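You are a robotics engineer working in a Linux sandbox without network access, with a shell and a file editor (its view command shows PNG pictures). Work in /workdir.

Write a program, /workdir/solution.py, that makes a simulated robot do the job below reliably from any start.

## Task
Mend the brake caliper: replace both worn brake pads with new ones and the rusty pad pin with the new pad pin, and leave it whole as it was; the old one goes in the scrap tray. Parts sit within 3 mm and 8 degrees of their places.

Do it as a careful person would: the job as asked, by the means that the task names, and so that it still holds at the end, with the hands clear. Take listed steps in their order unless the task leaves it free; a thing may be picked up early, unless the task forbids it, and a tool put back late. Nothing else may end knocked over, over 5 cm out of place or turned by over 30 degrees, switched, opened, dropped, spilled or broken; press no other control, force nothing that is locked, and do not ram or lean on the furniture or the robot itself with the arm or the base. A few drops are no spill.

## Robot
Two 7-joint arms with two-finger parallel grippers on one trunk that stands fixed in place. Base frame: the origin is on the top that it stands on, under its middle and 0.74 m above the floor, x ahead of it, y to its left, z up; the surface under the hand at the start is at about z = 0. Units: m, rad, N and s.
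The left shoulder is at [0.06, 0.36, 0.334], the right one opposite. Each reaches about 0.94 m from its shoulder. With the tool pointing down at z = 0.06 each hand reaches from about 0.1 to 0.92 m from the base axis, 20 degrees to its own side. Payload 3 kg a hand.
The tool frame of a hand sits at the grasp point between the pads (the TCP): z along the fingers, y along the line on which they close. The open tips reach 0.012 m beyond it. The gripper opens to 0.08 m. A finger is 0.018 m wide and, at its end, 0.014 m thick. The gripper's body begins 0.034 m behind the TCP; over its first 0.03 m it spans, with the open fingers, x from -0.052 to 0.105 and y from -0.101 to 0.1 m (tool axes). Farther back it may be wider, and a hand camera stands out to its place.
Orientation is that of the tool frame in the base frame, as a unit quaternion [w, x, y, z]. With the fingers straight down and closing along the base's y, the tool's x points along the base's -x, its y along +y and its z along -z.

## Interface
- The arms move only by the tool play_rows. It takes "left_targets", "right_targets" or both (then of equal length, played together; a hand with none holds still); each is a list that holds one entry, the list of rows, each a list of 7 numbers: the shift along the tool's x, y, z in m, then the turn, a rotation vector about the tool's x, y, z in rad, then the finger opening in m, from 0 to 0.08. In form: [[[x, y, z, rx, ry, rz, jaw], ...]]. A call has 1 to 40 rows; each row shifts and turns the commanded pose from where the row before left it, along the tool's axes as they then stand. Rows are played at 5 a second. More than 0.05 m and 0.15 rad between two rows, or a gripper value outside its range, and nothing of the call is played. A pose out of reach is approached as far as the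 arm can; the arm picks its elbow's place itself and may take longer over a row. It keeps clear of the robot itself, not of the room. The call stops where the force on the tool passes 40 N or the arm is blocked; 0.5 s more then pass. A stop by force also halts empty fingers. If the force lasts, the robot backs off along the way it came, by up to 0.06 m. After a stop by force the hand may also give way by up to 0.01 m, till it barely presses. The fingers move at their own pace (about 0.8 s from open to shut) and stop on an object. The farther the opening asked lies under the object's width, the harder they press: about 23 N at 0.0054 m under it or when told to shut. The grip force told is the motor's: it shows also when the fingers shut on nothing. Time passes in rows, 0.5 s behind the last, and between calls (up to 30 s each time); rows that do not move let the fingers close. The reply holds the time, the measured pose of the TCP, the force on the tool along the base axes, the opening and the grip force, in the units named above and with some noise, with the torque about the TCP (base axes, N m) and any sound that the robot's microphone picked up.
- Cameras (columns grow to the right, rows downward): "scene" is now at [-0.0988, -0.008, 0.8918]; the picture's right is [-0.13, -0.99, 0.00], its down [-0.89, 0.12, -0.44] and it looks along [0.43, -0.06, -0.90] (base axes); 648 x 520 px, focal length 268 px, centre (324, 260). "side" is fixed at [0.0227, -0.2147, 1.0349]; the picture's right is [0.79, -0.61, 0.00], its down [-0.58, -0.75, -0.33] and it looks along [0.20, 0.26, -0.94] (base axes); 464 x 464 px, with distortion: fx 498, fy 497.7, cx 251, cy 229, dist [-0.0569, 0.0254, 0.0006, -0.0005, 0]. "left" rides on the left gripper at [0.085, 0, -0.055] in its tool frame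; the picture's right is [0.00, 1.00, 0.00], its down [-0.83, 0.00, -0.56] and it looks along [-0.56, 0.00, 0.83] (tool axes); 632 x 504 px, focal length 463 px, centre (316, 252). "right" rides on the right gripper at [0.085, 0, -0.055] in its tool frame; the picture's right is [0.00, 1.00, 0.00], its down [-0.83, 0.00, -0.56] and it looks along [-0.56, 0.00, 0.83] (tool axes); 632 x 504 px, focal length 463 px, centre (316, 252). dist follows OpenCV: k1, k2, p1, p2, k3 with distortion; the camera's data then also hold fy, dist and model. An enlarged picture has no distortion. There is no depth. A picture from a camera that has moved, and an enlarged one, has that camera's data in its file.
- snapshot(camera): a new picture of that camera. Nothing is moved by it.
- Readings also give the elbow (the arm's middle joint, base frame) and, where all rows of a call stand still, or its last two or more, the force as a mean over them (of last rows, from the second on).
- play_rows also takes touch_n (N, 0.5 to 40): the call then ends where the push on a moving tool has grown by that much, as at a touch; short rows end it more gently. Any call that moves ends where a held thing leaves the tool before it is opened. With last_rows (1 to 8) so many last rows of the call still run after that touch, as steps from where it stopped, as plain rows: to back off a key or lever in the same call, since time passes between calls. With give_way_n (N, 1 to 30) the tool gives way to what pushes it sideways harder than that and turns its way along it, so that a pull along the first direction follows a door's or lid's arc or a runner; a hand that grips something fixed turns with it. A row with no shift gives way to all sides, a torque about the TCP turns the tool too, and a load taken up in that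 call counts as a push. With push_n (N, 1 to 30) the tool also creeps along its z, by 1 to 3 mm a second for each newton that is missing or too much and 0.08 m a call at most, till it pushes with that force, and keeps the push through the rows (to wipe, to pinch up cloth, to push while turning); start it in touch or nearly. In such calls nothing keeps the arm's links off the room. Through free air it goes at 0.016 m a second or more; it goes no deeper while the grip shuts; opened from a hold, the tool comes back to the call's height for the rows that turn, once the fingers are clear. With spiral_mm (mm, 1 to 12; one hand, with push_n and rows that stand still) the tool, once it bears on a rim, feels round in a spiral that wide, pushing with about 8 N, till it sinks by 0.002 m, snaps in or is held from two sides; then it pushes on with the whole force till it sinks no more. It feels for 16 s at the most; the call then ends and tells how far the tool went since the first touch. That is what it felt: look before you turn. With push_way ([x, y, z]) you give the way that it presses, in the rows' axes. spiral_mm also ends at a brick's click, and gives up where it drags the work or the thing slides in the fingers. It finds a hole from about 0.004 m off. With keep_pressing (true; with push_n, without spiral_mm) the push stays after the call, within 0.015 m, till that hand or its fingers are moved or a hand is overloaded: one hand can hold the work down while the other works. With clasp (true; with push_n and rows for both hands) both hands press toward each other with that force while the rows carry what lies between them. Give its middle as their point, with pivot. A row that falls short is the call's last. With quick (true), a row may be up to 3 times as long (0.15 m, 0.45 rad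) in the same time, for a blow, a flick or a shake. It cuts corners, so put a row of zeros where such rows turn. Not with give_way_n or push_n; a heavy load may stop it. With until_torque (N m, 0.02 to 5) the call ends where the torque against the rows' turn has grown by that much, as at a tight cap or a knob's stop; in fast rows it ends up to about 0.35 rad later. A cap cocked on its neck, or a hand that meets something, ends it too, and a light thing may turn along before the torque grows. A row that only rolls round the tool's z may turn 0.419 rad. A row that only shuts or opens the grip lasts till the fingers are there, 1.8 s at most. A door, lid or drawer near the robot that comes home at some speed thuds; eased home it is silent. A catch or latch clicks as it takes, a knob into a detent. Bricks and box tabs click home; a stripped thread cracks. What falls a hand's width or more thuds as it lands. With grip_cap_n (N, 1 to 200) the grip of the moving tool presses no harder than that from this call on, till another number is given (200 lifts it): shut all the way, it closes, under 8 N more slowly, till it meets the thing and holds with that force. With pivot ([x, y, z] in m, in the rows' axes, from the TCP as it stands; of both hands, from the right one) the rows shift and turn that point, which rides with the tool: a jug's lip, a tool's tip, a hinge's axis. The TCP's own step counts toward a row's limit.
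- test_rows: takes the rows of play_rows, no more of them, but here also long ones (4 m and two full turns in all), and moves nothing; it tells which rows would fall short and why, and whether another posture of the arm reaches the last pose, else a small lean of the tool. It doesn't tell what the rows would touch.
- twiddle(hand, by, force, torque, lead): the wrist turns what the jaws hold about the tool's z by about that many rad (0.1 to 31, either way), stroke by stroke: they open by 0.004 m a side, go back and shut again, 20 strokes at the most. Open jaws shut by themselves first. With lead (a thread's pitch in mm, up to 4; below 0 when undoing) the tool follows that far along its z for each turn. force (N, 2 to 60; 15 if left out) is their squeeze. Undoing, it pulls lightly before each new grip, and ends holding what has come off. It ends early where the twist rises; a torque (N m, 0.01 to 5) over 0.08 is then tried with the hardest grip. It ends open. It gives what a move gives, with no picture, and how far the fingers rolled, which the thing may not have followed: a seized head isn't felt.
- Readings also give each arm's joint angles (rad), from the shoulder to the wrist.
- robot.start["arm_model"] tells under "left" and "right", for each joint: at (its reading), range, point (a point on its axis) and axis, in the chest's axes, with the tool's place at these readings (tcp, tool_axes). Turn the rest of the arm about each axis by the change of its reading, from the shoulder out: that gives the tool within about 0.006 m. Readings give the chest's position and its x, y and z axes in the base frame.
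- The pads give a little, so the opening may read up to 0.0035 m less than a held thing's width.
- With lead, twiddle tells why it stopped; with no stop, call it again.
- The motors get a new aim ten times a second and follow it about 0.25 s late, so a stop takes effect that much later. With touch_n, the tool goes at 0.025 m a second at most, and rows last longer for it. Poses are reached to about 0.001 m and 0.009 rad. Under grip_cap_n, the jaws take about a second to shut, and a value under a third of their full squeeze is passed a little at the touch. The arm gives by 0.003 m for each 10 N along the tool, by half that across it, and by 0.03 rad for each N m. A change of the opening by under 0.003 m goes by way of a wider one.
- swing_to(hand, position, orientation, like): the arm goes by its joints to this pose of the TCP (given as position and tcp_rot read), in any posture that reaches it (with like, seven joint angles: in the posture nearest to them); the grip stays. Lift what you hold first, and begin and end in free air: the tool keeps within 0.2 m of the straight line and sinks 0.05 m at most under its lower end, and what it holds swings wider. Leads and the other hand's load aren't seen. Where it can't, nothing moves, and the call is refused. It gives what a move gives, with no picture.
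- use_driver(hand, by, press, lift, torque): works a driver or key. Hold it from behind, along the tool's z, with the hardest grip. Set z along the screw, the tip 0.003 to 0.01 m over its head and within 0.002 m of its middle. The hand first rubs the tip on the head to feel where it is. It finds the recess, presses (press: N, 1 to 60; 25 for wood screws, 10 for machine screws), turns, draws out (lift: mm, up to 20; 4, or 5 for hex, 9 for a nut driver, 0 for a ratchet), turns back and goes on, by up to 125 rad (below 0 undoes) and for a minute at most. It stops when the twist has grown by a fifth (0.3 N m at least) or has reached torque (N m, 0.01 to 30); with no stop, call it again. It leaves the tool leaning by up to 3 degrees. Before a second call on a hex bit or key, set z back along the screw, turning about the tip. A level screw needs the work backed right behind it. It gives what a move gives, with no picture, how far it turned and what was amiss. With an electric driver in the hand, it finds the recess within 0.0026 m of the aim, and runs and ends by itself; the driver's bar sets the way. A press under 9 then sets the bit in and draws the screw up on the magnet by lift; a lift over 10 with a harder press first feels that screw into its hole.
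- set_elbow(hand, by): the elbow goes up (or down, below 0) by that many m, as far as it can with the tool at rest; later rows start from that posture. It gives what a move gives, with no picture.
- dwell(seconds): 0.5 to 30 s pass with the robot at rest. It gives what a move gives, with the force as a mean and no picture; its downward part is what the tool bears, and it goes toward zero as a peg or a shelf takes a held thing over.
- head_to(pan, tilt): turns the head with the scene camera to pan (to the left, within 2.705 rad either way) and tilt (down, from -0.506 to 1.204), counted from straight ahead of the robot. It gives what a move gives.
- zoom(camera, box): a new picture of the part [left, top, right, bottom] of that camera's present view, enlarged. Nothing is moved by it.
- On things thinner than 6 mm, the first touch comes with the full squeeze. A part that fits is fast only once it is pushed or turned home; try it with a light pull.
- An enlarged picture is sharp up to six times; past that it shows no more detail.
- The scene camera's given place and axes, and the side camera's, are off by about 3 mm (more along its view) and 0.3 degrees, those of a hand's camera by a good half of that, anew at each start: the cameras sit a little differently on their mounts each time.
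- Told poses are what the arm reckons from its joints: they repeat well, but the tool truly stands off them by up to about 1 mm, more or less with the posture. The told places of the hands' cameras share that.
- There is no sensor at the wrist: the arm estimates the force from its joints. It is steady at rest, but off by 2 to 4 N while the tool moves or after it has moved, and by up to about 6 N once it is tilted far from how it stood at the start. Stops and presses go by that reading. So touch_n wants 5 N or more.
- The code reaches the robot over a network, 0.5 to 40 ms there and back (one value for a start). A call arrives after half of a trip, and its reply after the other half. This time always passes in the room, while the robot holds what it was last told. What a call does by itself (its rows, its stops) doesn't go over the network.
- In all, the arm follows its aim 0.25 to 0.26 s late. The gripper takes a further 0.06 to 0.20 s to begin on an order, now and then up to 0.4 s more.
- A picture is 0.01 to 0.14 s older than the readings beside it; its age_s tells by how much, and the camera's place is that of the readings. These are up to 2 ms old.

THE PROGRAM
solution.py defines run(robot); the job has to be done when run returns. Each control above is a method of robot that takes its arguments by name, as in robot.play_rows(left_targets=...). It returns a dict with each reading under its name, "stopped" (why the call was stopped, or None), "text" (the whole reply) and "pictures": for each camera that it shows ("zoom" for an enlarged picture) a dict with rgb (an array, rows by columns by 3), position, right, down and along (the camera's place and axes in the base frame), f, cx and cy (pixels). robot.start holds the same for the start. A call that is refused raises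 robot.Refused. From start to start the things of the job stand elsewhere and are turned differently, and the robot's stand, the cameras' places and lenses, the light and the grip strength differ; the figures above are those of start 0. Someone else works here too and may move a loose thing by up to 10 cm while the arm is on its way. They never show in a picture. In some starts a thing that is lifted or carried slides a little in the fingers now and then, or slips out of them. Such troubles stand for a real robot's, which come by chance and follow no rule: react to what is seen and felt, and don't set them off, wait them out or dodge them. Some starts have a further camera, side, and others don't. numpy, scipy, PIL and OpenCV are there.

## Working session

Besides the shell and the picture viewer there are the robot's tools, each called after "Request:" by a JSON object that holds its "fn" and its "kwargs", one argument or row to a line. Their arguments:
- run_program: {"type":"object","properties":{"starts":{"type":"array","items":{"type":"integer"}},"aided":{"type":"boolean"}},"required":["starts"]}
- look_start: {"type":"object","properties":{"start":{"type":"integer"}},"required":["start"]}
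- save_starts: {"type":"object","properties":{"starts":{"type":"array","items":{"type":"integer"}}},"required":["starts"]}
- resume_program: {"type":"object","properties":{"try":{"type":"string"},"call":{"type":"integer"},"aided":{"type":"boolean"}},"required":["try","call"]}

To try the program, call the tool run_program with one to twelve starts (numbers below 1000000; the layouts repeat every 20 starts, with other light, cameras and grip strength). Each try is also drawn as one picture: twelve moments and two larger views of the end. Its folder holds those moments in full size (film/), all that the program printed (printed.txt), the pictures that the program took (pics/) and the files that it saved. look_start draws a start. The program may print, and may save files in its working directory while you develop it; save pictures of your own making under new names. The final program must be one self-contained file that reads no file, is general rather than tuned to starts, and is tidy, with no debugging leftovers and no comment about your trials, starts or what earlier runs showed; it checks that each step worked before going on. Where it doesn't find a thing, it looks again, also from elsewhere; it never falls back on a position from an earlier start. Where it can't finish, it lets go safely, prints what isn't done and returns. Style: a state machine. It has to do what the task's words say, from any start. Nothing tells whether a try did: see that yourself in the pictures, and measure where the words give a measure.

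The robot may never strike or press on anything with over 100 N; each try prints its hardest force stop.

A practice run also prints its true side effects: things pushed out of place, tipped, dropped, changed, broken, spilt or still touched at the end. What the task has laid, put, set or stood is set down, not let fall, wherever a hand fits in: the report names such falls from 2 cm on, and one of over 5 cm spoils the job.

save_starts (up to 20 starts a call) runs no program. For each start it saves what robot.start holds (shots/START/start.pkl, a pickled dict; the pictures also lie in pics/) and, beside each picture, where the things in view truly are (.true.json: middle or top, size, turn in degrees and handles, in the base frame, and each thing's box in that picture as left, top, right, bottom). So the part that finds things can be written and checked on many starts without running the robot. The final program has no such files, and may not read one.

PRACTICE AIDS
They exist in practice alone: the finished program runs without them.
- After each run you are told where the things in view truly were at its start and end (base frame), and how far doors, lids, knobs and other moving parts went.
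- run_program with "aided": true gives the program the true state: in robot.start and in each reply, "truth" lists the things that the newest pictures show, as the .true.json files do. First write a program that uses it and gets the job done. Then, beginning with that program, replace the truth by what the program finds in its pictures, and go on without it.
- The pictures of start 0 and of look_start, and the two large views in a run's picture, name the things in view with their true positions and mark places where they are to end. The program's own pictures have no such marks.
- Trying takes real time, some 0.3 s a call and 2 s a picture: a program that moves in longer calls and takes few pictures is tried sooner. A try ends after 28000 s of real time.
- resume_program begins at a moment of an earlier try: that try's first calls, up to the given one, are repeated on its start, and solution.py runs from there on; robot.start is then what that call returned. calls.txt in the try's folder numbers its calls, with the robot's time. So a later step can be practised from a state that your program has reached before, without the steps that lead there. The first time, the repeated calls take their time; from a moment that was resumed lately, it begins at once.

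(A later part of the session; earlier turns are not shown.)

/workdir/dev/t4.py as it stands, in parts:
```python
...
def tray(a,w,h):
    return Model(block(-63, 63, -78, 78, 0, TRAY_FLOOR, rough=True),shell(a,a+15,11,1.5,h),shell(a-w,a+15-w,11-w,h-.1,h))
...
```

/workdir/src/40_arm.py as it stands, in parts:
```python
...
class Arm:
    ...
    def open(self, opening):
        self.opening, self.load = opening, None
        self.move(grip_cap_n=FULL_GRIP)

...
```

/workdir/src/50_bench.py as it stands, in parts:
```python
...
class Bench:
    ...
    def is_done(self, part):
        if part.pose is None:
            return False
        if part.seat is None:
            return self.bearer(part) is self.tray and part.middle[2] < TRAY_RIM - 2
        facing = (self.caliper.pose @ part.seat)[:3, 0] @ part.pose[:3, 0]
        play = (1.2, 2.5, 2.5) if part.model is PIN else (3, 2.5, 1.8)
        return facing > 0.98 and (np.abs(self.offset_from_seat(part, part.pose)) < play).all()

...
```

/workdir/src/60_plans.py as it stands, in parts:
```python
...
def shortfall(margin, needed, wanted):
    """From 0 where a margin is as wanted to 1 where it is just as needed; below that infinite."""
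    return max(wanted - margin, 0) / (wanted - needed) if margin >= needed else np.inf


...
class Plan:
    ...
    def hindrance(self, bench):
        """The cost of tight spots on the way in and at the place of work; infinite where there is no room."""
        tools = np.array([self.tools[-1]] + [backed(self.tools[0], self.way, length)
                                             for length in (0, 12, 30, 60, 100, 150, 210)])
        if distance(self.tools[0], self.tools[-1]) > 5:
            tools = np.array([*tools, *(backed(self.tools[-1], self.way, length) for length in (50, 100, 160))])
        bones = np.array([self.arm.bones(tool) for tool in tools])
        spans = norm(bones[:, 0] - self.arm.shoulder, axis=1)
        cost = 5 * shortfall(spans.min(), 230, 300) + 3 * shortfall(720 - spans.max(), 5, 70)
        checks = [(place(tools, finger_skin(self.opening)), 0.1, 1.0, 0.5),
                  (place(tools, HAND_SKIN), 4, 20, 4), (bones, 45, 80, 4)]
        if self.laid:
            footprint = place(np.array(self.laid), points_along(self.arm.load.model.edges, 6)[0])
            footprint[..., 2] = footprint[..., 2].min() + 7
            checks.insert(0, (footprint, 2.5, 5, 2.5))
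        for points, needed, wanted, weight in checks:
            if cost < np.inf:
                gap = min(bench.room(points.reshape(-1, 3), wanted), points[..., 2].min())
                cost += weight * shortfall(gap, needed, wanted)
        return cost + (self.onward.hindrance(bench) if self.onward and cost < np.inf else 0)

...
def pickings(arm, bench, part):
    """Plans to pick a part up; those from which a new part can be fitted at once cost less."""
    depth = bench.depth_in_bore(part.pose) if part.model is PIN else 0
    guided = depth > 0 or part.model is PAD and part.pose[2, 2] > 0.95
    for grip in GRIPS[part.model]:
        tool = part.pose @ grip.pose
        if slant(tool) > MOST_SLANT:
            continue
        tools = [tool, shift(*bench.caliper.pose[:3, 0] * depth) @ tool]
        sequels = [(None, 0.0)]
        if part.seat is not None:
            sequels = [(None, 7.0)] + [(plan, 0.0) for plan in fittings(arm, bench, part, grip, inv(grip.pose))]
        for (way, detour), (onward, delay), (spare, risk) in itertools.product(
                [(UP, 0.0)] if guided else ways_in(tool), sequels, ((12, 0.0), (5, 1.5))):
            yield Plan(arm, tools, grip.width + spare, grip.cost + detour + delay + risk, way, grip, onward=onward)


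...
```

```bash
cd /workdir && cat src/70_job.py; cat dev/harness.py dev/mk.sh dev/common.py
```

```text
# -------------------------------------------------------------------------------------- the job

class State(Enum):
    SURVEY = auto()         # calibrate the cameras and look over the bench
    TAKE_STOCK = auto()     # see which way the caliper faces and where the parts sit
    CHOOSE = auto()         # decide what is to be done next
    SEARCH = auto()         # look for a missing thing from several sides
    APPROACH = auto()       # bring a hand over the part and look at it closely
    GRASP = auto()
    DRAW_OUT = auto()       # take the part clear and see how it sits in the fingers
    SCRAP = auto()
    FIT_PAD = auto()
    FIT_PIN = auto()
    STAND_UP = auto()       # bring a pad that was picked up flat in line with the fingers
    SET_ASIDE = auto()      # lay a part on the table to take it anew
    INSPECT = auto()        # look over the finished work
    GIVE_UP = auto()
    LEAVE = auto()
    END = auto()


OVERVIEW_EYE, BENCH_MIDDLE = np.array([330.0, 0.0, 700.0]), np.array([350.0, 0.0, 0.0])
HOVER = 60.0
MOST_SETBACKS = 9
MOST_STATES = 400
HINGE_GRIP, DANGLING_GRIP = 6.0, 3.0        # N
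PAD_PUSH, PIN_PUSH = 14.0, 26.0             # N


class Job:
    """The state machine. Each state is the method of its name, which gives the next state."""

    def __init__(self, robot):
        self.arms = [Arm(robot, "right"), Arm(robot, "left")]
        self.bench = Bench()
        self.part = self.bench.parts[0]
        self.plan = None                    # of the latest pick
        self.failed_grips = []
        self.overview = None
        self.missing, self.last_seen = None, {}
        self.stock_taken = self.inspected = False

    def run(self):
        state = State.SURVEY
        for count in itertools.count():
            if count == MOST_STATES:
                state = State.GIVE_UP
            try:
                state = getattr(self, state.name.lower())()
            except Trouble as trouble:
                state = self.after_trouble(state, trouble)
            if state is State.END:
                return

    def after_trouble(self, state, trouble):
        print(f"{state.name}, {self.part.name}: {trouble}")
        self.part.setbacks += 1
        if isinstance(trouble, Slipped):
            self.last_seen[self.part] = self.arm.tool[:3, 3]
            self.arm.load = None
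        elif state in (State.APPROACH, State.GRASP) and self.plan:
            self.failed_grips.append((self.part, self.plan.arm, self.plan.grip))
        if state is State.GIVE_UP:
            return State.LEAVE
        if self.part.setbacks > MOST_SETBACKS:
            return State.GIVE_UP
        return State.DRAW_OUT if self.arm.load else State.CHOOSE

    # Helpers of the states

    def best_plan(self, plans):
        """The cheapest of the plans that has room and is in reach. Its arm takes over; the other is parked."""
        self.arm.withdraw()
        queue = [(plan.cost + (plan.arm is not self.arm), number, False, plan)
                 for number, plan in enumerate(plans) if plan.cost < np.inf]
        heapq.heapify(queue)
        tests = 0
        while queue and tests < 60:
            cost, number, has_room, plan = heapq.heappop(queue)
            if not has_room:
                cost += plan.hindrance(self.bench)
                if cost < np.inf:
                    heapq.heappush(queue, (cost, number, True, plan))
                continue
            if plan.arm is not self.arm:
                self.arm.park()
                self.arm = plan.arm
            tests += 1
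            if self.arm.reaches(plan.path(self.arm.aim)):
                return plan
        raise NoRoom("no hand has room for it")

    def go_in(self, plan, short=0.0):
        """Brings the hand to this far before the plan's first pose."""
        self.arm.travel(backed(plan.tools[0], plan.way))
        self.arm.way_out = plan.way
        self.arm.move(backed(plan.tools[0], plan.way, short))
        self.arm.settle()

    def look_from(self, eye, target, rolls=range(0, 360, 30)):
        arms = [self.arm] if self.arm.load else self.arms
        plan = self.best_plan(plan for arm in arms for plan in lookouts(arm, eye, target, rolls))
        if not self.arm.load:
            self.arm.opening = 80.0
        self.go_in(plan)

    def look_over(self, fixture):
        """Looks down on a fixture and finds it anew, as it may have been moved."""
        away = unit((fixture.middle - self.bench.caliper.middle) * (1, 1, 0))
        self.look_from(fixture.middle * (1, 1, 0) + 30 * away + (0, 0, 400), fixture.middle)
        return self.bench.hunt_fixture(fixture, self.arm, fixture.middle, 110)

    def confirm(self, thing, doubt):
        return self.bench.confirm(thing, [self.arm.picture(thing.middle, thing.model.radius + 12)], doubt)

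    def miss(self, thing):
        """Leads to the search for a thing that is not where it was."""
        if thing.pose is not None:
            self.last_seen[thing] = thing.middle
        if thing in self.bench.parts:
            thing.pose = None
        self.missing = thing
        return State.SEARCH

    def see_load(self):
        """Sees how the part sits in the fingers now."""
        arm, load = self.arm, self.arm.load
        picture = arm.picture(place(arm.tool, [load.middle])[0], load.model.radius + 8, past_load=False)
        sighting = max((fit(load.model, arm.tool @ load.pose, [picture], np.multiply(HELD_DOUBT[load.model], scale))
                        for scale in (0.4, 1, 2)), key=lambda each: each.weight)
        if sighting.weight < LEAST_MATCH[load.model]:
            return False
        load.pose = inv(arm.tool) @ sighting.pose
        return True

    def let_go(self, opening):
        self.bench.note(self.part, self.arm.tool @ self.arm.load.pose)
        self.arm.open(opening)

    def lay_down(self, plan):
        """From over its spot: sets the part on the ground, lets a pad hinge down flat, and lets go."""
        arm = self.arm
        arm.move(backed(plan.tools[0], UP, 35))
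        if arm.feel(plan.tools[0]) and distance(arm.tool, plan.tools[0]) > 15:
            raise Trouble("something is in the way where it was to lie")
        if len(plan.tools) > 1:
            arm.squeeze(HINGE_GRIP)
            arm.move(*plan.tools[1:], pace=GENTLE)
            arm.load.pose = inv(plan.tools[-1]) @ plan.laid[-1]
        self.let_go(plan.opening)
        arm.withdraw()

    def table_spots(self):
        spots = self.bench.bare_spots(self.overview)
        costs = [norm((spot - self.bench.caliper.middle)[:2]) / 100 + abs(spot[1]) / 100 for spot in spots]
        return [(shift(*spots[index]), costs[index]) for index in np.argsort(costs)[:40]]

    # The states

    def survey(self):
        self.arms[1].park()
        for arm in self.arms:
            arm.calibrate()
        self.look_from(OVERVIEW_EYE, BENCH_MIDDLE, rolls=(90, 270))
        self.overview = self.arm.picture()
        for thing in (*self.bench.fixtures, self.bench.leaflet):
            self.bench.hunt_fixture(thing, self.arm, BENCH_MIDDLE, 330)
        return State.CHOOSE

    def take_stock(self):
        caliper, rusty_pin = self.bench.caliper, self.bench.parts[0]
        aside = np.append(circle(20, 7)[self.part.setbacks % 7] * self.part.setbacks, 240)
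        self.look_from(caliper.middle + aside, caliper.middle)
        pictures = [self.arm.picture(caliper.middle, CALIPER.radius)]
        if not self.bench.confirm(caliper, pictures, STANDING_DOUBT):
            return self.miss(caliper)
        poses = [caliper.pose, caliper.pose @ turn(z=180)]
        matches = [self.bench.sighting(rusty_pin, pose @ PIN_SEAT, pictures, (2, 1, 1, 1, 1, 1)).match for pose in poses]
        if max(matches) < 1.3 * min(matches):
            raise Trouble("it is not clear on which side its head is")
        caliper.pose = poses[np.argmax(matches)]
        for part in self.bench.parts:
            part.pose = part.source.pose @ part.berth
        self.stock_taken = True
        return State.CHOOSE

    def choose(self):
        if self.overview is None:
            return State.SURVEY
        for fixture in self.bench.fixtures:
            if fixture.pose is None:
                return self.miss(fixture)
        if not self.stock_taken:
            return State.TAKE_STOCK
        if self.arm.load:
            if self.part.seat is None:
                return State.SCRAP
            return State.FIT_PIN if self.part.model is PIN else State.FIT_PAD
        for part in self.bench.parts:
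            if not self.bench.is_done(part):
                self.part, self.inspected = part, False
                return self.miss(part) if part.pose is None else State.APPROACH
        return State.LEAVE if self.inspected else State.INSPECT

    def search(self):
        return State.GIVE_UP

    def approach(self):
        part, bearer = self.part, self.bench.bearer(self.part)
        plans = [plan for arm in self.arms for plan in pickings(arm, self.bench, part)]
        for plan in plans:
            plan.cost += 1.5 * self.failed_grips.count((part, plan.arm, plan.grip))
        self.plan = self.best_plan(plans)
        self.arm.opening = max(self.plan.opening, 36.0)
        self.go_in(self.plan, HOVER)
        if bearer in (self.bench.caliper, self.bench.holder) and not self.confirm(bearer, STANDING_DOUBT):
            return self.miss(bearer)
        hidden = part.model is PIN and self.bench.depth_in_bore(part.pose) > 0
        if not hidden and not self.confirm(part, SEATED_DOUBT if bearer is part.source else LOOSE_DOUBT):
            return self.miss(part)
        if distance(part.pose @ self.plan.grip.pose, self.plan.tools[0]) > 8:
            return State.APPROACH
        return State.GRASP

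    def grasp(self):
        arm, part, grip = self.arm, self.part, self.plan.grip
        tool = part.pose @ grip.pose
        arm.opening = self.plan.opening
        arm.move(backed(tool, self.plan.way, HOVER - 5), backed(tool, self.plan.way, 30))
        if arm.feel(tool) and distance(arm.tool, tool) > 2.5:
            self.miss(part)
            raise Trouble("the fingers met something on their way to it")
        arm.squeeze()
        if not grip.width - 3.5 < arm.gap < grip.width + 1.5:
            arm.open(self.plan.opening)
            self.miss(part)
            raise Trouble("the fingers did not close on it as they should")
        arm.load, part.pose = Thing(part.name, part.model, inv(arm.tool) @ part.pose), None
        return State.DRAW_OUT

    def draw_out(self):
        arm = self.arm
        depth = self.bench.depth_in_bore(arm.tool @ arm.load.pose) if self.part.model is PIN else 0
        if depth > 0:
            arm.move(shift(*self.bench.caliper.pose[:3, 0] * (depth + 8)) @ arm.aim, pace=GENTLE)
        else:
            arm.move(backed(arm.aim, arm.way_out, 40), pace=GENTLE)
        arm.withdraw()
        arm.settle()
        self.see_load()
        return State.CHOOSE

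    def scrap(self):
        arm, tray, grip = self.arm, self.bench.tray, self.plan.grip
        if not self.look_over(tray):
            return self.miss(tray)
        self.see_load()
        plan = self.best_plan(layings(arm, grip, ways_to_lay(arm.load, grip), tray_spots(tray, self.part.model)))
        self.go_in(plan, HOVER)
        self.confirm(tray, STANDING_DOUBT)
        self.lay_down(plan)
        if not self.look_over(tray):
            return self.miss(tray)
        return State.CHOOSE if self.confirm(self.part, (12, 8, 8, 10, 20, 10)) else self.miss(self.part)

    def fit_pad(self):
        arm, part, caliper = self.arm, self.part, self.bench.caliper
        try:
            plan = self.best_plan(fittings(arm, self.bench, part, self.plan.grip, arm.load.pose))
        except NoRoom:
            return State.STAND_UP if self.plan.grip.proper and abs(lean_in_hand(arm.load)) > 20 else State.SET_ASIDE
        self.go_in(plan, 75)
        if not (self.see_load() and self.confirm(caliper, STANDING_DOUBT)):
            raise Trouble("it and the caliper are not both seen clearly")

        def tool(inward, height):
            return caliper.pose @ part.seat @ shift(-inward, 0, height) @ inv(arm.load.pose)

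        # The foot enters well clear of the housing's edge, then moves out so that the lining passes the disc.
        arm.move(tool(1.5, 70), tool(1.5, 58), pace=GENTLE)
        arm.settle()
        arm.feel(tool(1.5, 54), tool(1.5, 31), tool(-0.2, 29), tool(-0.2, 20), tool(0, -1.5), force=PAD_PUSH)
        if self.bench.offset_from_seat(part, arm.tool @ arm.load.pose)[2] > 2.5:
            raise Trouble("it caught on its way into the caliper")
        self.let_go(plan.opening)
        arm.move(backed(arm.aim, UP, 20), pace=GENTLE)
        arm.move(backed(arm.aim, UP, 40))
        arm.settle()
        self.confirm(caliper, STANDING_DOUBT)
        return State.CHOOSE if self.confirm(part, SEATED_DOUBT) else self.miss(part)

    def fit_pin(self):
        arm, part, caliper = self.arm, self.part, self.bench.caliper
        try:
            plan = self.best_plan(fittings(arm, self.bench, part, self.plan.grip, arm.load.pose))
        except NoRoom:
            return State.SET_ASIDE

        def tool(outward):
            upright = rolled_upright(plan.tools[0] @ arm.load.pose)
            return caliper.pose @ part.seat @ shift(outward) @ inv(upright) @ plan.tools[0]

        arm.travel(backed(plan.tools[-1], UP, 50))
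        arm.settle()
        if not (self.see_load() and self.confirm(caliper, STANDING_DOUBT)):
            raise Trouble("it and the caliper are not both seen clearly")
        arm.move(backed(tool(PIN_STANDOFF + 4), UP, 40), tool(PIN_STANDOFF + 4))
        arm.move(tool(PIN_STANDOFF), pace=GENTLE)
        arm.settle()
        self.see_load()
        if arm.feel(tool(PIN_STANDOFF - 2), tool(12), force=15):
            raise Trouble("it caught on its way through the bore")
        arm.feel(tool(-5), force=PIN_PUSH)
        self.let_go(plan.opening)
        arm.move(backed(arm.aim, UP, 15), pace=GENTLE)
        self.look_over(caliper)
        return State.CHOOSE if self.confirm(part, SEATED_DOUBT) else self.miss(part)

    def stand_up(self):
        arm = self.arm
        plan = self.best_plan(layings(arm, self.plan.grip, ways_to_stand(arm.load), self.table_spots()))
        self.go_in(plan, 30)
        arm.feel(plan.tools[0])
        arm.squeeze(DANGLING_GRIP)
        arm.move(*plan.tools[1:], pace=GENTLE)
        arm.squeeze()
        arm.load.pose = inv(plan.tools[-1]) @ plan.laid[-1]
        return State.DRAW_OUT

    def set_aside(self):
        arm, grip = self.arm, self.plan.grip
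        plans = list(layings(arm, grip, ways_to_lay(arm.load, grip), self.table_spots()))
        if self.part.model is PIN:
            for plan in plans:
                plan.cost += 2 * (1 - plan.laid[-1][:3, 0] @ self.bench.caliper.pose[:3, 0])
        plan = self.best_plan(plans)
        self.go_in(plan, 35)
        self.lay_down(plan)
        return self.miss(self.part)

    def inspect(self):
        self.inspected = True
        for fixture, doubt in ((self.bench.caliper, SEATED_DOUBT), (self.bench.tray, LOOSE_DOUBT)):
            if not self.look_over(fixture):
                return self.miss(fixture)
            for part in self.bench.riders(fixture):
                if not self.confirm(part, doubt):
                    return self.miss(part)
        return State.CHOOSE

    def give_up(self):
        if self.arm.load:
            self.set_aside()
        return State.LEAVE

    def leave(self):
        try:
            self.arm.park()
        except Trouble as trouble:
            print(f"The hand could not be parked: {trouble}")
        undone = [f"{part.name} is not in {'the scrap tray' if part.seat is None else 'its seat'}"
                  for part in self.bench.parts if not self.bench.is_done(part)]
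        print("Not done: " + "; ".join(undone) + "." if undone else
              "Done: the new pads and the new pin are in the caliper, the old ones in the scrap tray.")
        return State.END


def run(robot):
    Job(robot).run()


# ======================= development harness =======================
import pickle, time, traceback, builtins
np.set_printoptions(precision=1, suppress=True, linewidth=220)
_LOG=[]; _PICS=[]; _FITS=[]; _ST={'t':0,'truth':None,'calls':0}
_NAMES={id(v):k for k,v in dict(PAD=PAD,PIN=PIN,CALIPER=CALIPER,HOLDER=HOLDER,TRAY=TRAY,LEAFLET=LEAFLET).items()}
def _log(*a): _LOG.append(' '.join(str(x) for x in a))
def print(*a): _log('!!',*a); builtins.print(*a)
def _six(a,b): return np.r_[(inv(a)@b)[:3,3],rotation_between(a,b)]
_picture=Arm.picture
def _pic(self,*a,**k):
    p=_picture(self,*a,**k); p.index=len(_PICS)
    job=_ST['job']
    _PICS.append(dict(jpg=cv2.imencode('.png',p.rgb,[cv2.IMWRITE_PNG_COMPRESSION,1])[1],f=p.focal,cx=p.centre[0]+.5,cy=p.centre[1]+.5,pose=p.pose,tool=self.tool,gap=self.gap,side=self.side,tag=_ST.get('state'),truth=_ST['truth'],
        load=self.load and (_NAMES[id(self.load.model)],self.load.pose),bench=[None if t.pose is None else t.pose.copy() for t in job.bench.things]))
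    return p
Arm.picture=_pic
_fit=fit
def fit(model,pose,pictures,doubt,hiders=()):
    s=_fit(model,pose,pictures,doubt,hiders)
    _FITS.append((_NAMES.get(id(model),'fingers'),[p.index for p in pictures],pose,s.pose,s.match,s.in_view,s.weight,doubt))
    return s
def _wrap(cls,name,label):
    f=getattr(cls,name)
    def g(self,*a,**k):
        n=len(_FITS); t=time.process_time(); r=f(self,*a,**k)
        fs=[x for x in _FITS[n:] if x[1]==_FITS[-1][1]]
        if fs:
            b=max(fs,key=lambda x:x[6]); _log('   ',name,label(self,a),b[0],'->',bool(r),f'w {b[6]:.2f} m {b[4]:.2f} v {b[5]:.2f} pic',b[1],'d',_six(b[2],b[3]),'at',b[3][:3,3],f'cpu {time.process_time()-t:.1f}')
        else: _log('   ',name,label(self,a),'->',bool(r))
        return r
    setattr(cls,name,g)
for _n in ('confirm','hunt_fixture','hunt_part'):
    if hasattr(Bench,_n): _wrap(Bench,_n,lambda s,a:a[0].name)
_wrap(Job,'see_load',lambda s,a:str(_six(DOWN,s.arm.load.pose))); _wrap(Arm,'calibrate',lambda s,a:s.side)
_best=Job.best_plan
def _bp(self,plans):
    t=time.process_time(); n=_ST.get('tests',0)
    try: p=_best(self,plans)
    except NoRoom: _log('    no plan; tests',_ST.get('tests',0)-n,f'cpu {time.process_time()-t:.1f}'); raise
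    T=p.tools[-1]; _log('    plan',p.arm.side,f'cost {p.cost:.1f}+{p.hindrance(self.bench):.1f} at',T[:3,3],f'head {heading(T):.0f} slant {slant(T):.0f} roll {p.arm.posture(T)[2]:.0f} way',p.way,'grip',p.grip and (p.grip.width,p.grip.cost,p.grip.proper),'onward',bool(p.onward),'tests',_ST.get('tests',0)-n,f'cpu {time.process_time()-t:.1f}')
    return p
Job.best_plan=_bp
def _state(name):
    f=getattr(Job,name)
    def g(self):
        _ST['state']=name
        if name!='choose': _log(f"[{_ST['t']:.0f}s call {_ST['calls']}]",name.upper(),self.part.name)
        return f(self)
    setattr(Job,name,g)
for _s in State:
    if _s is not State.END: _state(_s.name.lower())
class _Robot:
    def __init__(s,r): s.r=r; s.start=r.start; s.Refused=r.Refused
    def __getattr__(s,n):
        f=getattr(s.r,n)
        def g(**k):
            _ST['calls']+=1
            if n=='play_rows' and _INJECT:
                r=_inject(s,k)
                if r is not None: return r
            r=f(**k)
            if r.get('truth'): _ST['truth']=r['truth']
            if n=='test_rows':
                _ST['tests']=_ST.get('tests',0)+1
                if 'fall short' in r['text']: _log('       x',r['text'][:170].replace('\n',' '))
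            if n=='play_rows':
                _ST['t']=r['t']; h='left' if 'left_targets' in k else 'right'
                x=[l for l in r['text'].split('\n') if not l.startswith(('t:','left_','right_','chest','head','right joints','left joints'))]
                F=np.array(r[h+'_contact_force'])
                if x or norm(F)>6.5 or 'touch_n' in k or 'grip_cap_n' in k:
                    _log('      ',h[0],r['t'],{a:b for a,b in k.items() if 'targets' not in a},'p',np.array(r[h+'_position'])*1000,'F',F,'gap',round(r[h+'_finger_gap']*1000,1),r[h+'_grasp_force'],[y[:150] for y in x])
            return r
        return g
_INJECT=None
def run(robot):
    job=_ST['job']=Job(_Robot(robot))
    if '_prepare' in globals(): _prepare(job,robot)
    try: job.run()
    except Exception: print(traceback.format_exc())
    open('log.txt','w').write('\n'.join(_LOG)+'\n'); pickle.dump((_PICS,_FITS),open('log.pkl','wb'))
#!/bin/sh
cd /workdir && cat src/*.py dev/harness.py "$@" > solution.py && python3 -c "import solution"
import glob,pickle,sys,time,json,os
for f in sorted(glob.glob('/workdir/src/*.py')): exec(compile(open(f).read(),f,'exec'))
sys.path.insert(0,'/workdir/tools'); from mont import mont
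np.set_printoptions(precision=2,suppress=True,linewidth=200)
def mm(T):
    T=np.array(T,float).copy(); T[:3,3]*=1000; return T
def six(a,b):
    return np.r_[(inv(a)@b)[:3,3],rotation_between(a,b)]
def draw(pic,items,text='',scale=1,hiders=()):
    im=cv2.cvtColor(pic.rgb,cv2.COLOR_RGB2BGR)
    if scale!=1: im=cv2.resize(im,None,fx=scale,fy=scale,interpolation=cv2.INTER_CUBIC)
    cols=[(0,255,255),(255,0,255),(255,255,0),(0,255,0),(0,0,255),(255,255,255),(255,0,0)]
    for k,(model,pose) in enumerate(items):
        pts,_=model.outline((inv(pose)@pic.pose)[:3,3],model.radius/30)
        if not len(pts): continue
        P=place(pose,pts); P=P[pic.shows(P,hiders)]
        for u,v in (pic.pixels(P)+.5)*scale-.5: cv2.circle(im,(int(round(u*16)),int(round(v*16))),12,cols[k%7],-1,cv2.LINE_AA,4)
    cv2.putText(im,text,(5,18),0,0.55,(0,0,0),3); cv2.putText(im,text,(5,18),0,0.55,(0,255,255),1)
    return im
def mount_of(start,h='right'):
    d=pickle.load(open(f'/workdir/shots/{start}/start.pkl','rb'))
    pose=fit(fingers(80),np.eye(4),[Picture(d['pictures'][h],CAMERA_MOUNT)],(6,4,6,.1,.1,.1)).pose
    return inv(pose)@CAMERA_MOUNT
def truth_of(start):
    T={}
    for f in glob.glob(f'/workdir/shots/{start%20}/pics/*.true.json'):
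        t=json.load(open(f))['things']
        if len(t)>len(T): T=t
    g=lambda n:[t for t in T if t['name']==n]
    c=np.mean([t['centre'] for t in g('worn brake pad')],0)*1000
    h=np.mean([t['centre'] for t in g('new brake pad')],0)*1000
    tr=g('scrap tray')[0]; l=g('brake leaflet')[0]
    return dict(caliper=shift(c[0],c[1],BORE_HEIGHT)@turn(z=-105),holder=shift(h[0],h[1])@turn(z=g('new brake pad')[0]['yaw'])@shift(y=-25),
        tray=shift(*np.array(tr['top'][:2])*1000)@turn(z=tr['yaw']),leaflet=shift(*np.array(l['centre'][:2])*1000)@turn(z=l['yaw'])@shift(y=-96.5))
```

```bash
cd /workdir && python3 - <<'E'
import re
p='src/60_plans.py'; s=open(p).read()
s=s.replace("cost = 5 * shortfall(spans.min(), 230, 300)","cost = 8 * shortfall(spans.min(), 130, 300)")
s=s.replace("""        sequels = [(None, 0.0)]
        if part.seat is not None:
            sequels =""","""        if part.seat is None:
            sequels = [(None, 10 * shortfall(norm((bench.tray.middle - arm.shoulder)[:2]), 0, 400))]
        else:
            sequels =""")
s=s.replace('"""Plans to pick a part up; those from which a new part can be fitted at once cost less."""','"""Plans to pick a part up; those from which it gets to its place easily cost less."""')
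open(p,'w').write(s)
E
dev/mk.sh
```

```text
(no output)
```

Request:
{"fn": "run_program", "kwargs": {
  "starts": [2],
  "aided": true
}}

```text
start 2: the program ran to its end; ended at 332 s after 294 calls; force stops 0; side effects: none; picture: runs/013_start2/film.png
truly, at the start (base frame, m): new brake pad middle [0.261, -0.184, 0.044], turned -110.0 degrees; new brake pad middle [0.278, -0.137, 0.044], turned -110.0 degrees; new pad pin middle [0.21, -0.14, 0.027], turned 15.0 degrees; worn brake pad middle [0.283, 0.003, 0.168], turned -105.0 degrees; worn brake pad middle [0.287, 0.017, 0.168], turned 75.0 degrees; rusty pad pin middle [0.283, 0.004, 0.181], turned -105.0 degrees; scrap tray top [0.242, 0.179, 0.004], turned -96.0 degrees; brake leaflet middle [0.49, -0.024, 0.133], turned -85.0 degrees
truly, at the end (base frame, m): new brake pad middle [0.283, 0.004, 0.168], turned -105.0 degrees; new brake pad middle [0.287, 0.017, 0.168], turned 75.0 degrees; new pad pin middle [0.283, -0.298, 0.005], turned 159.0 degrees; worn brake pad middle [0.201, 0.16, 0.009], turned 175.0 degrees; worn brake pad middle [0.279, 0.175, 0.009], turned 160.0 degrees; rusty pad pin middle [0.244, 0.228, 0.009], turned 163.0 degrees; scrap tray top [0.242, 0.179, 0.004], turned -96.0 degrees
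FIT_PIN, the new pin: it caught on its way through the bore
FIT_PIN, the new pin: it caught on its way through the bore
FIT_PIN, the new pin: it caught on its way through the bore
FIT_PIN, the new pin: it caught on its way through the bore
The hand could not be parked: the left arm came to its limit
Not done: the new pin is not in its seat.
```

```bash
cd /workdir && sed -n '/APPROACH the first new/,$p' runs/013_start2/log.txt | cut -c1-230
```

```text
[166s call 151] APPROACH the first new pad
    plan left cost 0.0+0.0 at [ 259.9 -182.6   73.6] head 70 slant 0 roll 5 way [0. 0. 1.] grip (22.0, np.float64(0.0), True) onward True tests 1 cpu 0.1
    confirm the holder of the new parts HOLDER -> True w 0.60 m 0.67 v 0.51 pic [41] d [ 0.3  1.2 -0.3  0.1  0.1 -0.2] at [ 245.9 -151.     0.3] cpu 0.0
    confirm the first new pad PAD -> True w 0.72 m 0.73 v 0.86 pic [42] d [ 0.1  0.   0.1  0.  -0.7  0.1] at [ 259.8 -185.5   57.9] cpu 0.0
[186s call 159] GRASP the first new pad
       l 190.2 {'touch_n': 12.0} p [ 260.2 -182.5   73. ] F [-0.9 -0.1  1.7] gap 33.8 0.2 []
       l 191.1 {'grip_cap_n': 200.0} p [ 260.2 -182.5   73.1] F [-1.1 -0.1  2.4] gap 21.7 28.7 []
[191s call 162] DRAW_OUT the first new pad
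    see_load [  -2.2   -0.1  -15.2   -0.6   -0.8 -179.7] PAD -> True w 0.61 m 0.61 v 1.00 pic [43] d [-0.5 -0.7  0.1  0.2 -0.6  0.1] at [ 259.9 -184.5  285.2] cpu 0.1
[196s call 166] FIT_PAD the first new pad
    plan left cost 0.1+0.0 at [282.6   2.4 197.7] head 75 slant 1 roll -2 way [0. 0. 1.] grip None onward False tests 1 cpu 0.0
    see_load [  -2.2   -0.1  -15.1   -1.    -0.8 -179.7] PAD -> True w 0.58 m 0.58 v 1.00 pic [44] d [ 0.  -0.   0.  -0.1 -0.3 -0.1] at [281.1  -0.  257.7] cpu 0.1
    confirm the caliper CALIPER -> True w 0.59 m 0.59 v 1.00 pic [45] d [-1.2  0.2 -0.5  0.1  0.1 -0.2] at [284.9  10.6 181.5] cpu 0.0
       l 207.1 {'touch_n': 14.0} p [282.3   3.  197. ] F [0.3 0.2 1.6] gap 21.7 29.3 ["stopped in row 14 (left hand): the force on the tool changed by as much as was asked; the commanded pose now lies on the row's line, as far alo
       l 208.2 {'grip_cap_n': 200.0} p [281.9   3.3 196.8] F [-0.2  0.8  1. ] gap 25.5 0.0 []
    confirm the caliper CALIPER -> True w 0.57 m 0.58 v 0.85 pic [46] d [-0.2  0.2 -0.   0.1 -0.   0. ] at [285.   10.8 181.5] cpu 0.0
    confirm the first new pad PAD -> True w 0.70 m 0.73 v 0.70 pic [47] d [-1.1  0.1  0.1  0.1 -0.8  0.1] at [282.2   2.2 181.9] cpu 0.0
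[211s call 182] APPROACH the second new pad
    plan left cost 4.9+1.1 at [ 276.5 -139.8   73.4] head 70 slant 30 roll 16 way [0. 0. 1.] grip (22.0, np.float64(0.0), True) onward True tests 1 cpu 0.4
    confirm the holder of the new parts HOLDER -> True w 0.56 m 0.58 v 0.74 pic [48] d [ 0.5 -0.2  0.2  0.1 -0.1  0. ] at [ 245.5 -151.4    0.5] cpu 0.0
    confirm the second new pad PAD -> True w 0.61 m 0.62 v 0.87 pic [49] d [ 0.1  0.1  0.   0.1 -0.2  0.1] at [ 276.7 -138.7   58. ] cpu 0.0
[218s call 189] GRASP the second new pad
       l 221.3 {'touch_n': 12.0} p [ 276.3 -140.1   73.6] F [-1.3  0.3  2.1] gap 33.4 0.0 []
       l 222.5 {'grip_cap_n': 200.0} p [ 276.3 -140.1   73.6] F [-1.   0.2  2. ] gap 21.7 29.5 []
[222s call 192] DRAW_OUT the second new pad
    see_load [  -6.9    0.   -14.8  -46.1    0.2 -173.8] PAD -> True w 0.53 m 0.54 v 0.84 pic [50] d [ 0.   0.1 -0.7 -0.3  0.4  0.1] at [ 277.7 -139.5  283.4] cpu 0.1
[228s call 196] FIT_PAD the second new pad
    plan left cost 2.9+1.0 at [287.9  21.3 198.3] head -105 slant 30 roll 136 way [0. 0. 1.] grip None onward False tests 1 cpu 0.0
    see_load [ -7.1   0.  -15.1  45.8  -0.1 174.1] PAD -> True w 0.52 m 0.54 v 0.84 pic [51] d [ 0.1 -0.  -0.3  0.   0.2 -0.2] at [287.6  19.8 257.4] cpu 0.1
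    confirm the caliper CALIPER -> True w 0.49 m 0.51 v 0.74 pic [52] d [ 0.6 -0.3  0.5 -0.   0.6  0.1] at [284.6  10.2 181.9] cpu 0.0
       l 241.1 {'touch_n': 14.0} p [287.1  20.  197.9] F [-0.5  0.3  1.5] gap 21.7 28.7 []
       l 242.2 {'grip_cap_n': 200.0} p [287.2  19.9 197. ] F [-0.1 -0.1  0.8] gap 25.5 0.2 []
    confirm the caliper CALIPER -> True w 0.49 m 0.50 v 0.89 pic [53] d [ 0.5  0.1  0.  -0.  -0.3 -0.2] at [284.6   9.7 182. ] cpu 0.0
    confirm the second new pad PAD -> True w 0.67 m 0.69 v 0.81 pic [54] d [ 0.7  0.   0.7  0.2 -0.4  0.1] at [287.1  19.1 181.9] cpu 0.0
[245s call 211] APPROACH the new pin
    plan left cost 2.0+0.0 at [ 199.8 -165.6   34.3] head 70 slant 15 roll 19 way [0. 0. 1.] grip (12.0, 0, True) onward True tests 1 cpu 0.2
    confirm the holder of the new parts HOLDER -> True w 0.71 m 0.72 v 0.95 pic [55] d [-0.4 -0.1  0.  -0.1  0.3 -0.1] at [ 245.5 -151.     0.5] cpu 0.0
    confirm the new pin PIN -> True w 0.68 m 0.68 v 1.00 pic [56] d [ 0.1  0.1 -0.5  0.1 -2.2  0. ] at [ 204.  -154.1   26.5] cpu 0.0
[257s call 218] GRASP the new pin
       l 260.0 {'touch_n': 12.0} p [ 199.8 -165.1   34.1] F [-1.1 -0.3  1. ] gap 23.6 0.0 []
       l 261.1 {'grip_cap_n': 200.0} p [ 199.8 -164.9   34.1] F [-1.2 -0.4  0.8] gap 10.6 29.2 []
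[261s call 221] DRAW_OUT the new pin
    see_load [  11.3    0.1   -8.9  -21.9   -0.  -178.5] PIN -> True w 0.64 m 0.65 v 0.85 pic [57] d [-1.4 -0.2  1.4 -0.   0.8 -0.1] at [ 203.9 -152.4  293.4] cpu 0.1
[267s call 225] FIT_PIN the new pin
    plan left cost 0.9+0.0 at [275.  -25.6 187.7] head 75 slant 14 roll 10 way [0. 0. 1.] grip None onward False tests 1 cpu 0.0
    see_load [   9.1    0.   -10.4  -23.9   -0.  -178.3] PIN -> True w 0.62 m 0.64 v 0.83 pic [58] d [ 1.7  0.1 -2.  -0.  -1.3 -0. ] at [278.4 -14.8 230.4] cpu 0.1
    confirm the caliper CALIPER -> True w 0.54 m 0.55 v 0.82 pic [59] d [-0.9  0.1 -0.1 -0.   0.   0.3] at [284.9  10.5 181.9] cpu 0.0
    see_load [   9.     0.   -10.5  -24.    -0.  -178.3] PIN -> True w 0.66 m 0.68 v 0.83 pic [60] d [ 0.1 -0.  -0.1  0.  -0.  -0.1] at [265.6 -61.1 181. ] cpu 0.1
       l 275.8 {'touch_n': 15} p [263.8 -67.6 189.7] F [-0.1  0.   0.6] gap 10.6 29.6 ["stopped in row 4 (left hand): the force on the tool changed by as much as was asked; the commanded pose now lies on the row's line, as far alo
!! FIT_PIN, the new pin: it caught on its way through the bore
[276s call 236] DRAW_OUT the new pin
    see_load [  8.4   0.  -10.5  24.5   0.1 178.2] PIN -> True w 0.64 m 0.66 v 0.83 pic [61] d [ 0.6  0.  -0.2  0.  -0.3 -0.1] at [265.1 -67.9 291.1] cpu 0.1
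[279s call 240] FIT_PIN the new pin
    plan left cost 1.1+0.0 at [276.1 -22.8 189.6] head 75 slant 16 roll 10 way [0. 0. 1.] grip None onward False tests 1 cpu 0.0
    see_load [  8.4  -0.  -10.5  24.2   0.1 178.3] PIN -> True w 0.62 m 0.64 v 0.82 pic [62] d [-0.   0.   0.   0.   0.2  0. ] at [278.7 -11.7 231.9] cpu 0.1
    confirm the caliper CALIPER -> True w 0.56 m 0.57 v 0.84 pic [63] d [ 0.1  0.1 -0.3  0.1  0.  -0.2] at [285.   10.4 181.6] cpu 0.0
    see_load [  8.3  -0.  -10.6  24.4   0.1 178.3] PIN -> True w 0.66 m 0.68 v 0.82 pic [64] d [ 0.1 -0.  -0.1  0.  -0.1 -0. ] at [265.7 -61.7 181.5] cpu 0.1
       l 287.4 {'touch_n': 15} p [263.8 -66.6 189.7] F [ 0.5 -0.3  1.1] gap 10.6 28.8 ["stopped in row 4 (left hand): the force on the tool changed by as much as was asked; the commanded pose now lies on the row's line, as far alo
!! FIT_PIN, the new pin: it caught on its way through the bore
[287s call 251] DRAW_OUT the new pin
    see_load [  7.4  -0.  -10.8  26.2   0.1 177.9] PIN -> True w 0.64 m 0.66 v 0.80 pic [65] d [ 0.8  0.  -0.5 -0.  -1.1 -0.1] at [264.4 -68.1 290.8] cpu 0.1
[291s call 255] FIT_PIN the new pin
    plan left cost 1.1+0.0 at [276.2 -22.2 189.7] head 75 slant 17 roll 11 way [0. 0. 1.] grip None onward False tests 1 cpu 0.0
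    see_load [  7.7  -0.  -10.6  25.3   0.1 178.1] PIN -> True w 0.61 m 0.63 v 0.80 pic [66] d [-0.2 -0.   0.3  0.   0.5  0. ] at [279.3 -12.1 231.8] cpu 0.1
    confirm the caliper CALIPER -> True w 0.56 m 0.58 v 0.83 pic [67] d [-0.1 -0.1  0.1 -0.   0.1  0.1] at [284.9  10.5 181.8] cpu 0.0
    see_load [  7.5   0.  -10.8  25.9   0.1 178. ] PIN -> True w 0.65 m 0.68 v 0.81 pic [68] d [ 0.1 -0.  -0.2  0.  -0.4 -0.1] at [265.7 -60.9 180.7] cpu 0.1
       l 299.2 {'touch_n': 15} p [263.9 -66.2 190.6] F [-0.6  0.2  0. ] gap 10.6 28.6 ["stopped in row 5 (left hand): the force on the tool changed by as much as was asked; the commanded pose now lies on the row's line, as far alo
!! FIT_PIN, the new pin: it caught on its way through the bore
[299s call 266] DRAW_OUT the new pin
    see_load [  6.1   0.1 -10.9  26.9   0.2 177.7] PIN -> True w 0.64 m 0.67 v 0.78 pic [69] d [ 1.3 -0.  -0.5 -0.  -0.7 -0.1] at [264.1 -67.6 290.1] cpu 0.1
[303s call 270] FIT_PIN the new pin
    plan left cost 1.8+0.4 at [279.4 -21.8 189.6] head 69 slant 26 roll -3 way [0. 0. 1.] grip None onward False tests 1 cpu 0.0
    see_load [  5.9  -0.  -11.1  27.3   0.1 177.8] PIN -> True w 0.64 m 0.66 v 0.79 pic [70] d [ 0.1  0.1 -0.3  0.  -0.2  0.2] at [278.8 -12.1 231.8] cpu 0.1
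    confirm the caliper CALIPER -> True w 0.51 m 0.52 v 0.84 pic [71] d [ 0.1  0.2 -0.3  0.  -0.2  0. ] at [285.   10.4 181.4] cpu 0.1
    see_load [  6.2  -0.  -10.9  26.9   0.2 177.8] PIN -> True w 0.68 m 0.71 v 0.79 pic [72] d [-0.2 -0.   0.3  0.   0.2 -0.1] at [265.8 -61.4 182. ] cpu 0.1
       l 311.1 {'touch_n': 15} p [267.7 -66.4 189.3] F [-0.5 -0.5  0.3] gap 10.6 29.1 ["stopped in row 4 (left hand): the force on the tool changed by as much as was asked; the commanded pose now lies on the row's line, as far alo
!! FIT_PIN, the new pin: it caught on its way through the bore
[311s call 281] DRAW_OUT the new pin
    see_load [  4.   -0.1 -10.9  27.2   0.3 177.3] PIN -> True w 0.65 m 0.68 v 0.78 pic [73] d [ 2.1  0.  -0.6 -0.  -0.2 -0.4] at [264.9 -68.6 290.7] cpu 0.1
[314s call 285] FIT_PIN the new pin
    no plan; tests 0 cpu 0.0
[314s call 285] SET_ASIDE the new pin
    plan left cost 8.4+0.0 at [ 299.8 -318.9   26.7] head 90 slant 0 roll 26 way [0. 0. 1.] grip None onward False tests 1 cpu 1.9
       l 325.2 {'touch_n': 12.0} p [ 299.7 -319.3   26.4] F [-0.2 -0.1  1.1] gap 10.6 29.0 []
       l 326.4 {'grip_cap_n': 200.0} p [ 299.7 -319.2   26.3] F [-0.2 -0.2  1.3] gap 19.8 0.2 []
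[330s call 293] SEARCH the new pin
[330s call 293] GIVE_UP the new pin
[330s call 293] LEAVE the new pin
       l 331.6 {} p [ 298.7 -317.9  472.9] F [0.2 0.5 1.6] gap 19.8 0.1 ['left hand out of reach, approached as far as the arm can: row 5 (row 5: the arm is stretched; short by 0.044 m and 0.0 rad)']
!! The hand could not be parked: the left arm came to its limit
!! Not done: the new pin is not in its seat.
```

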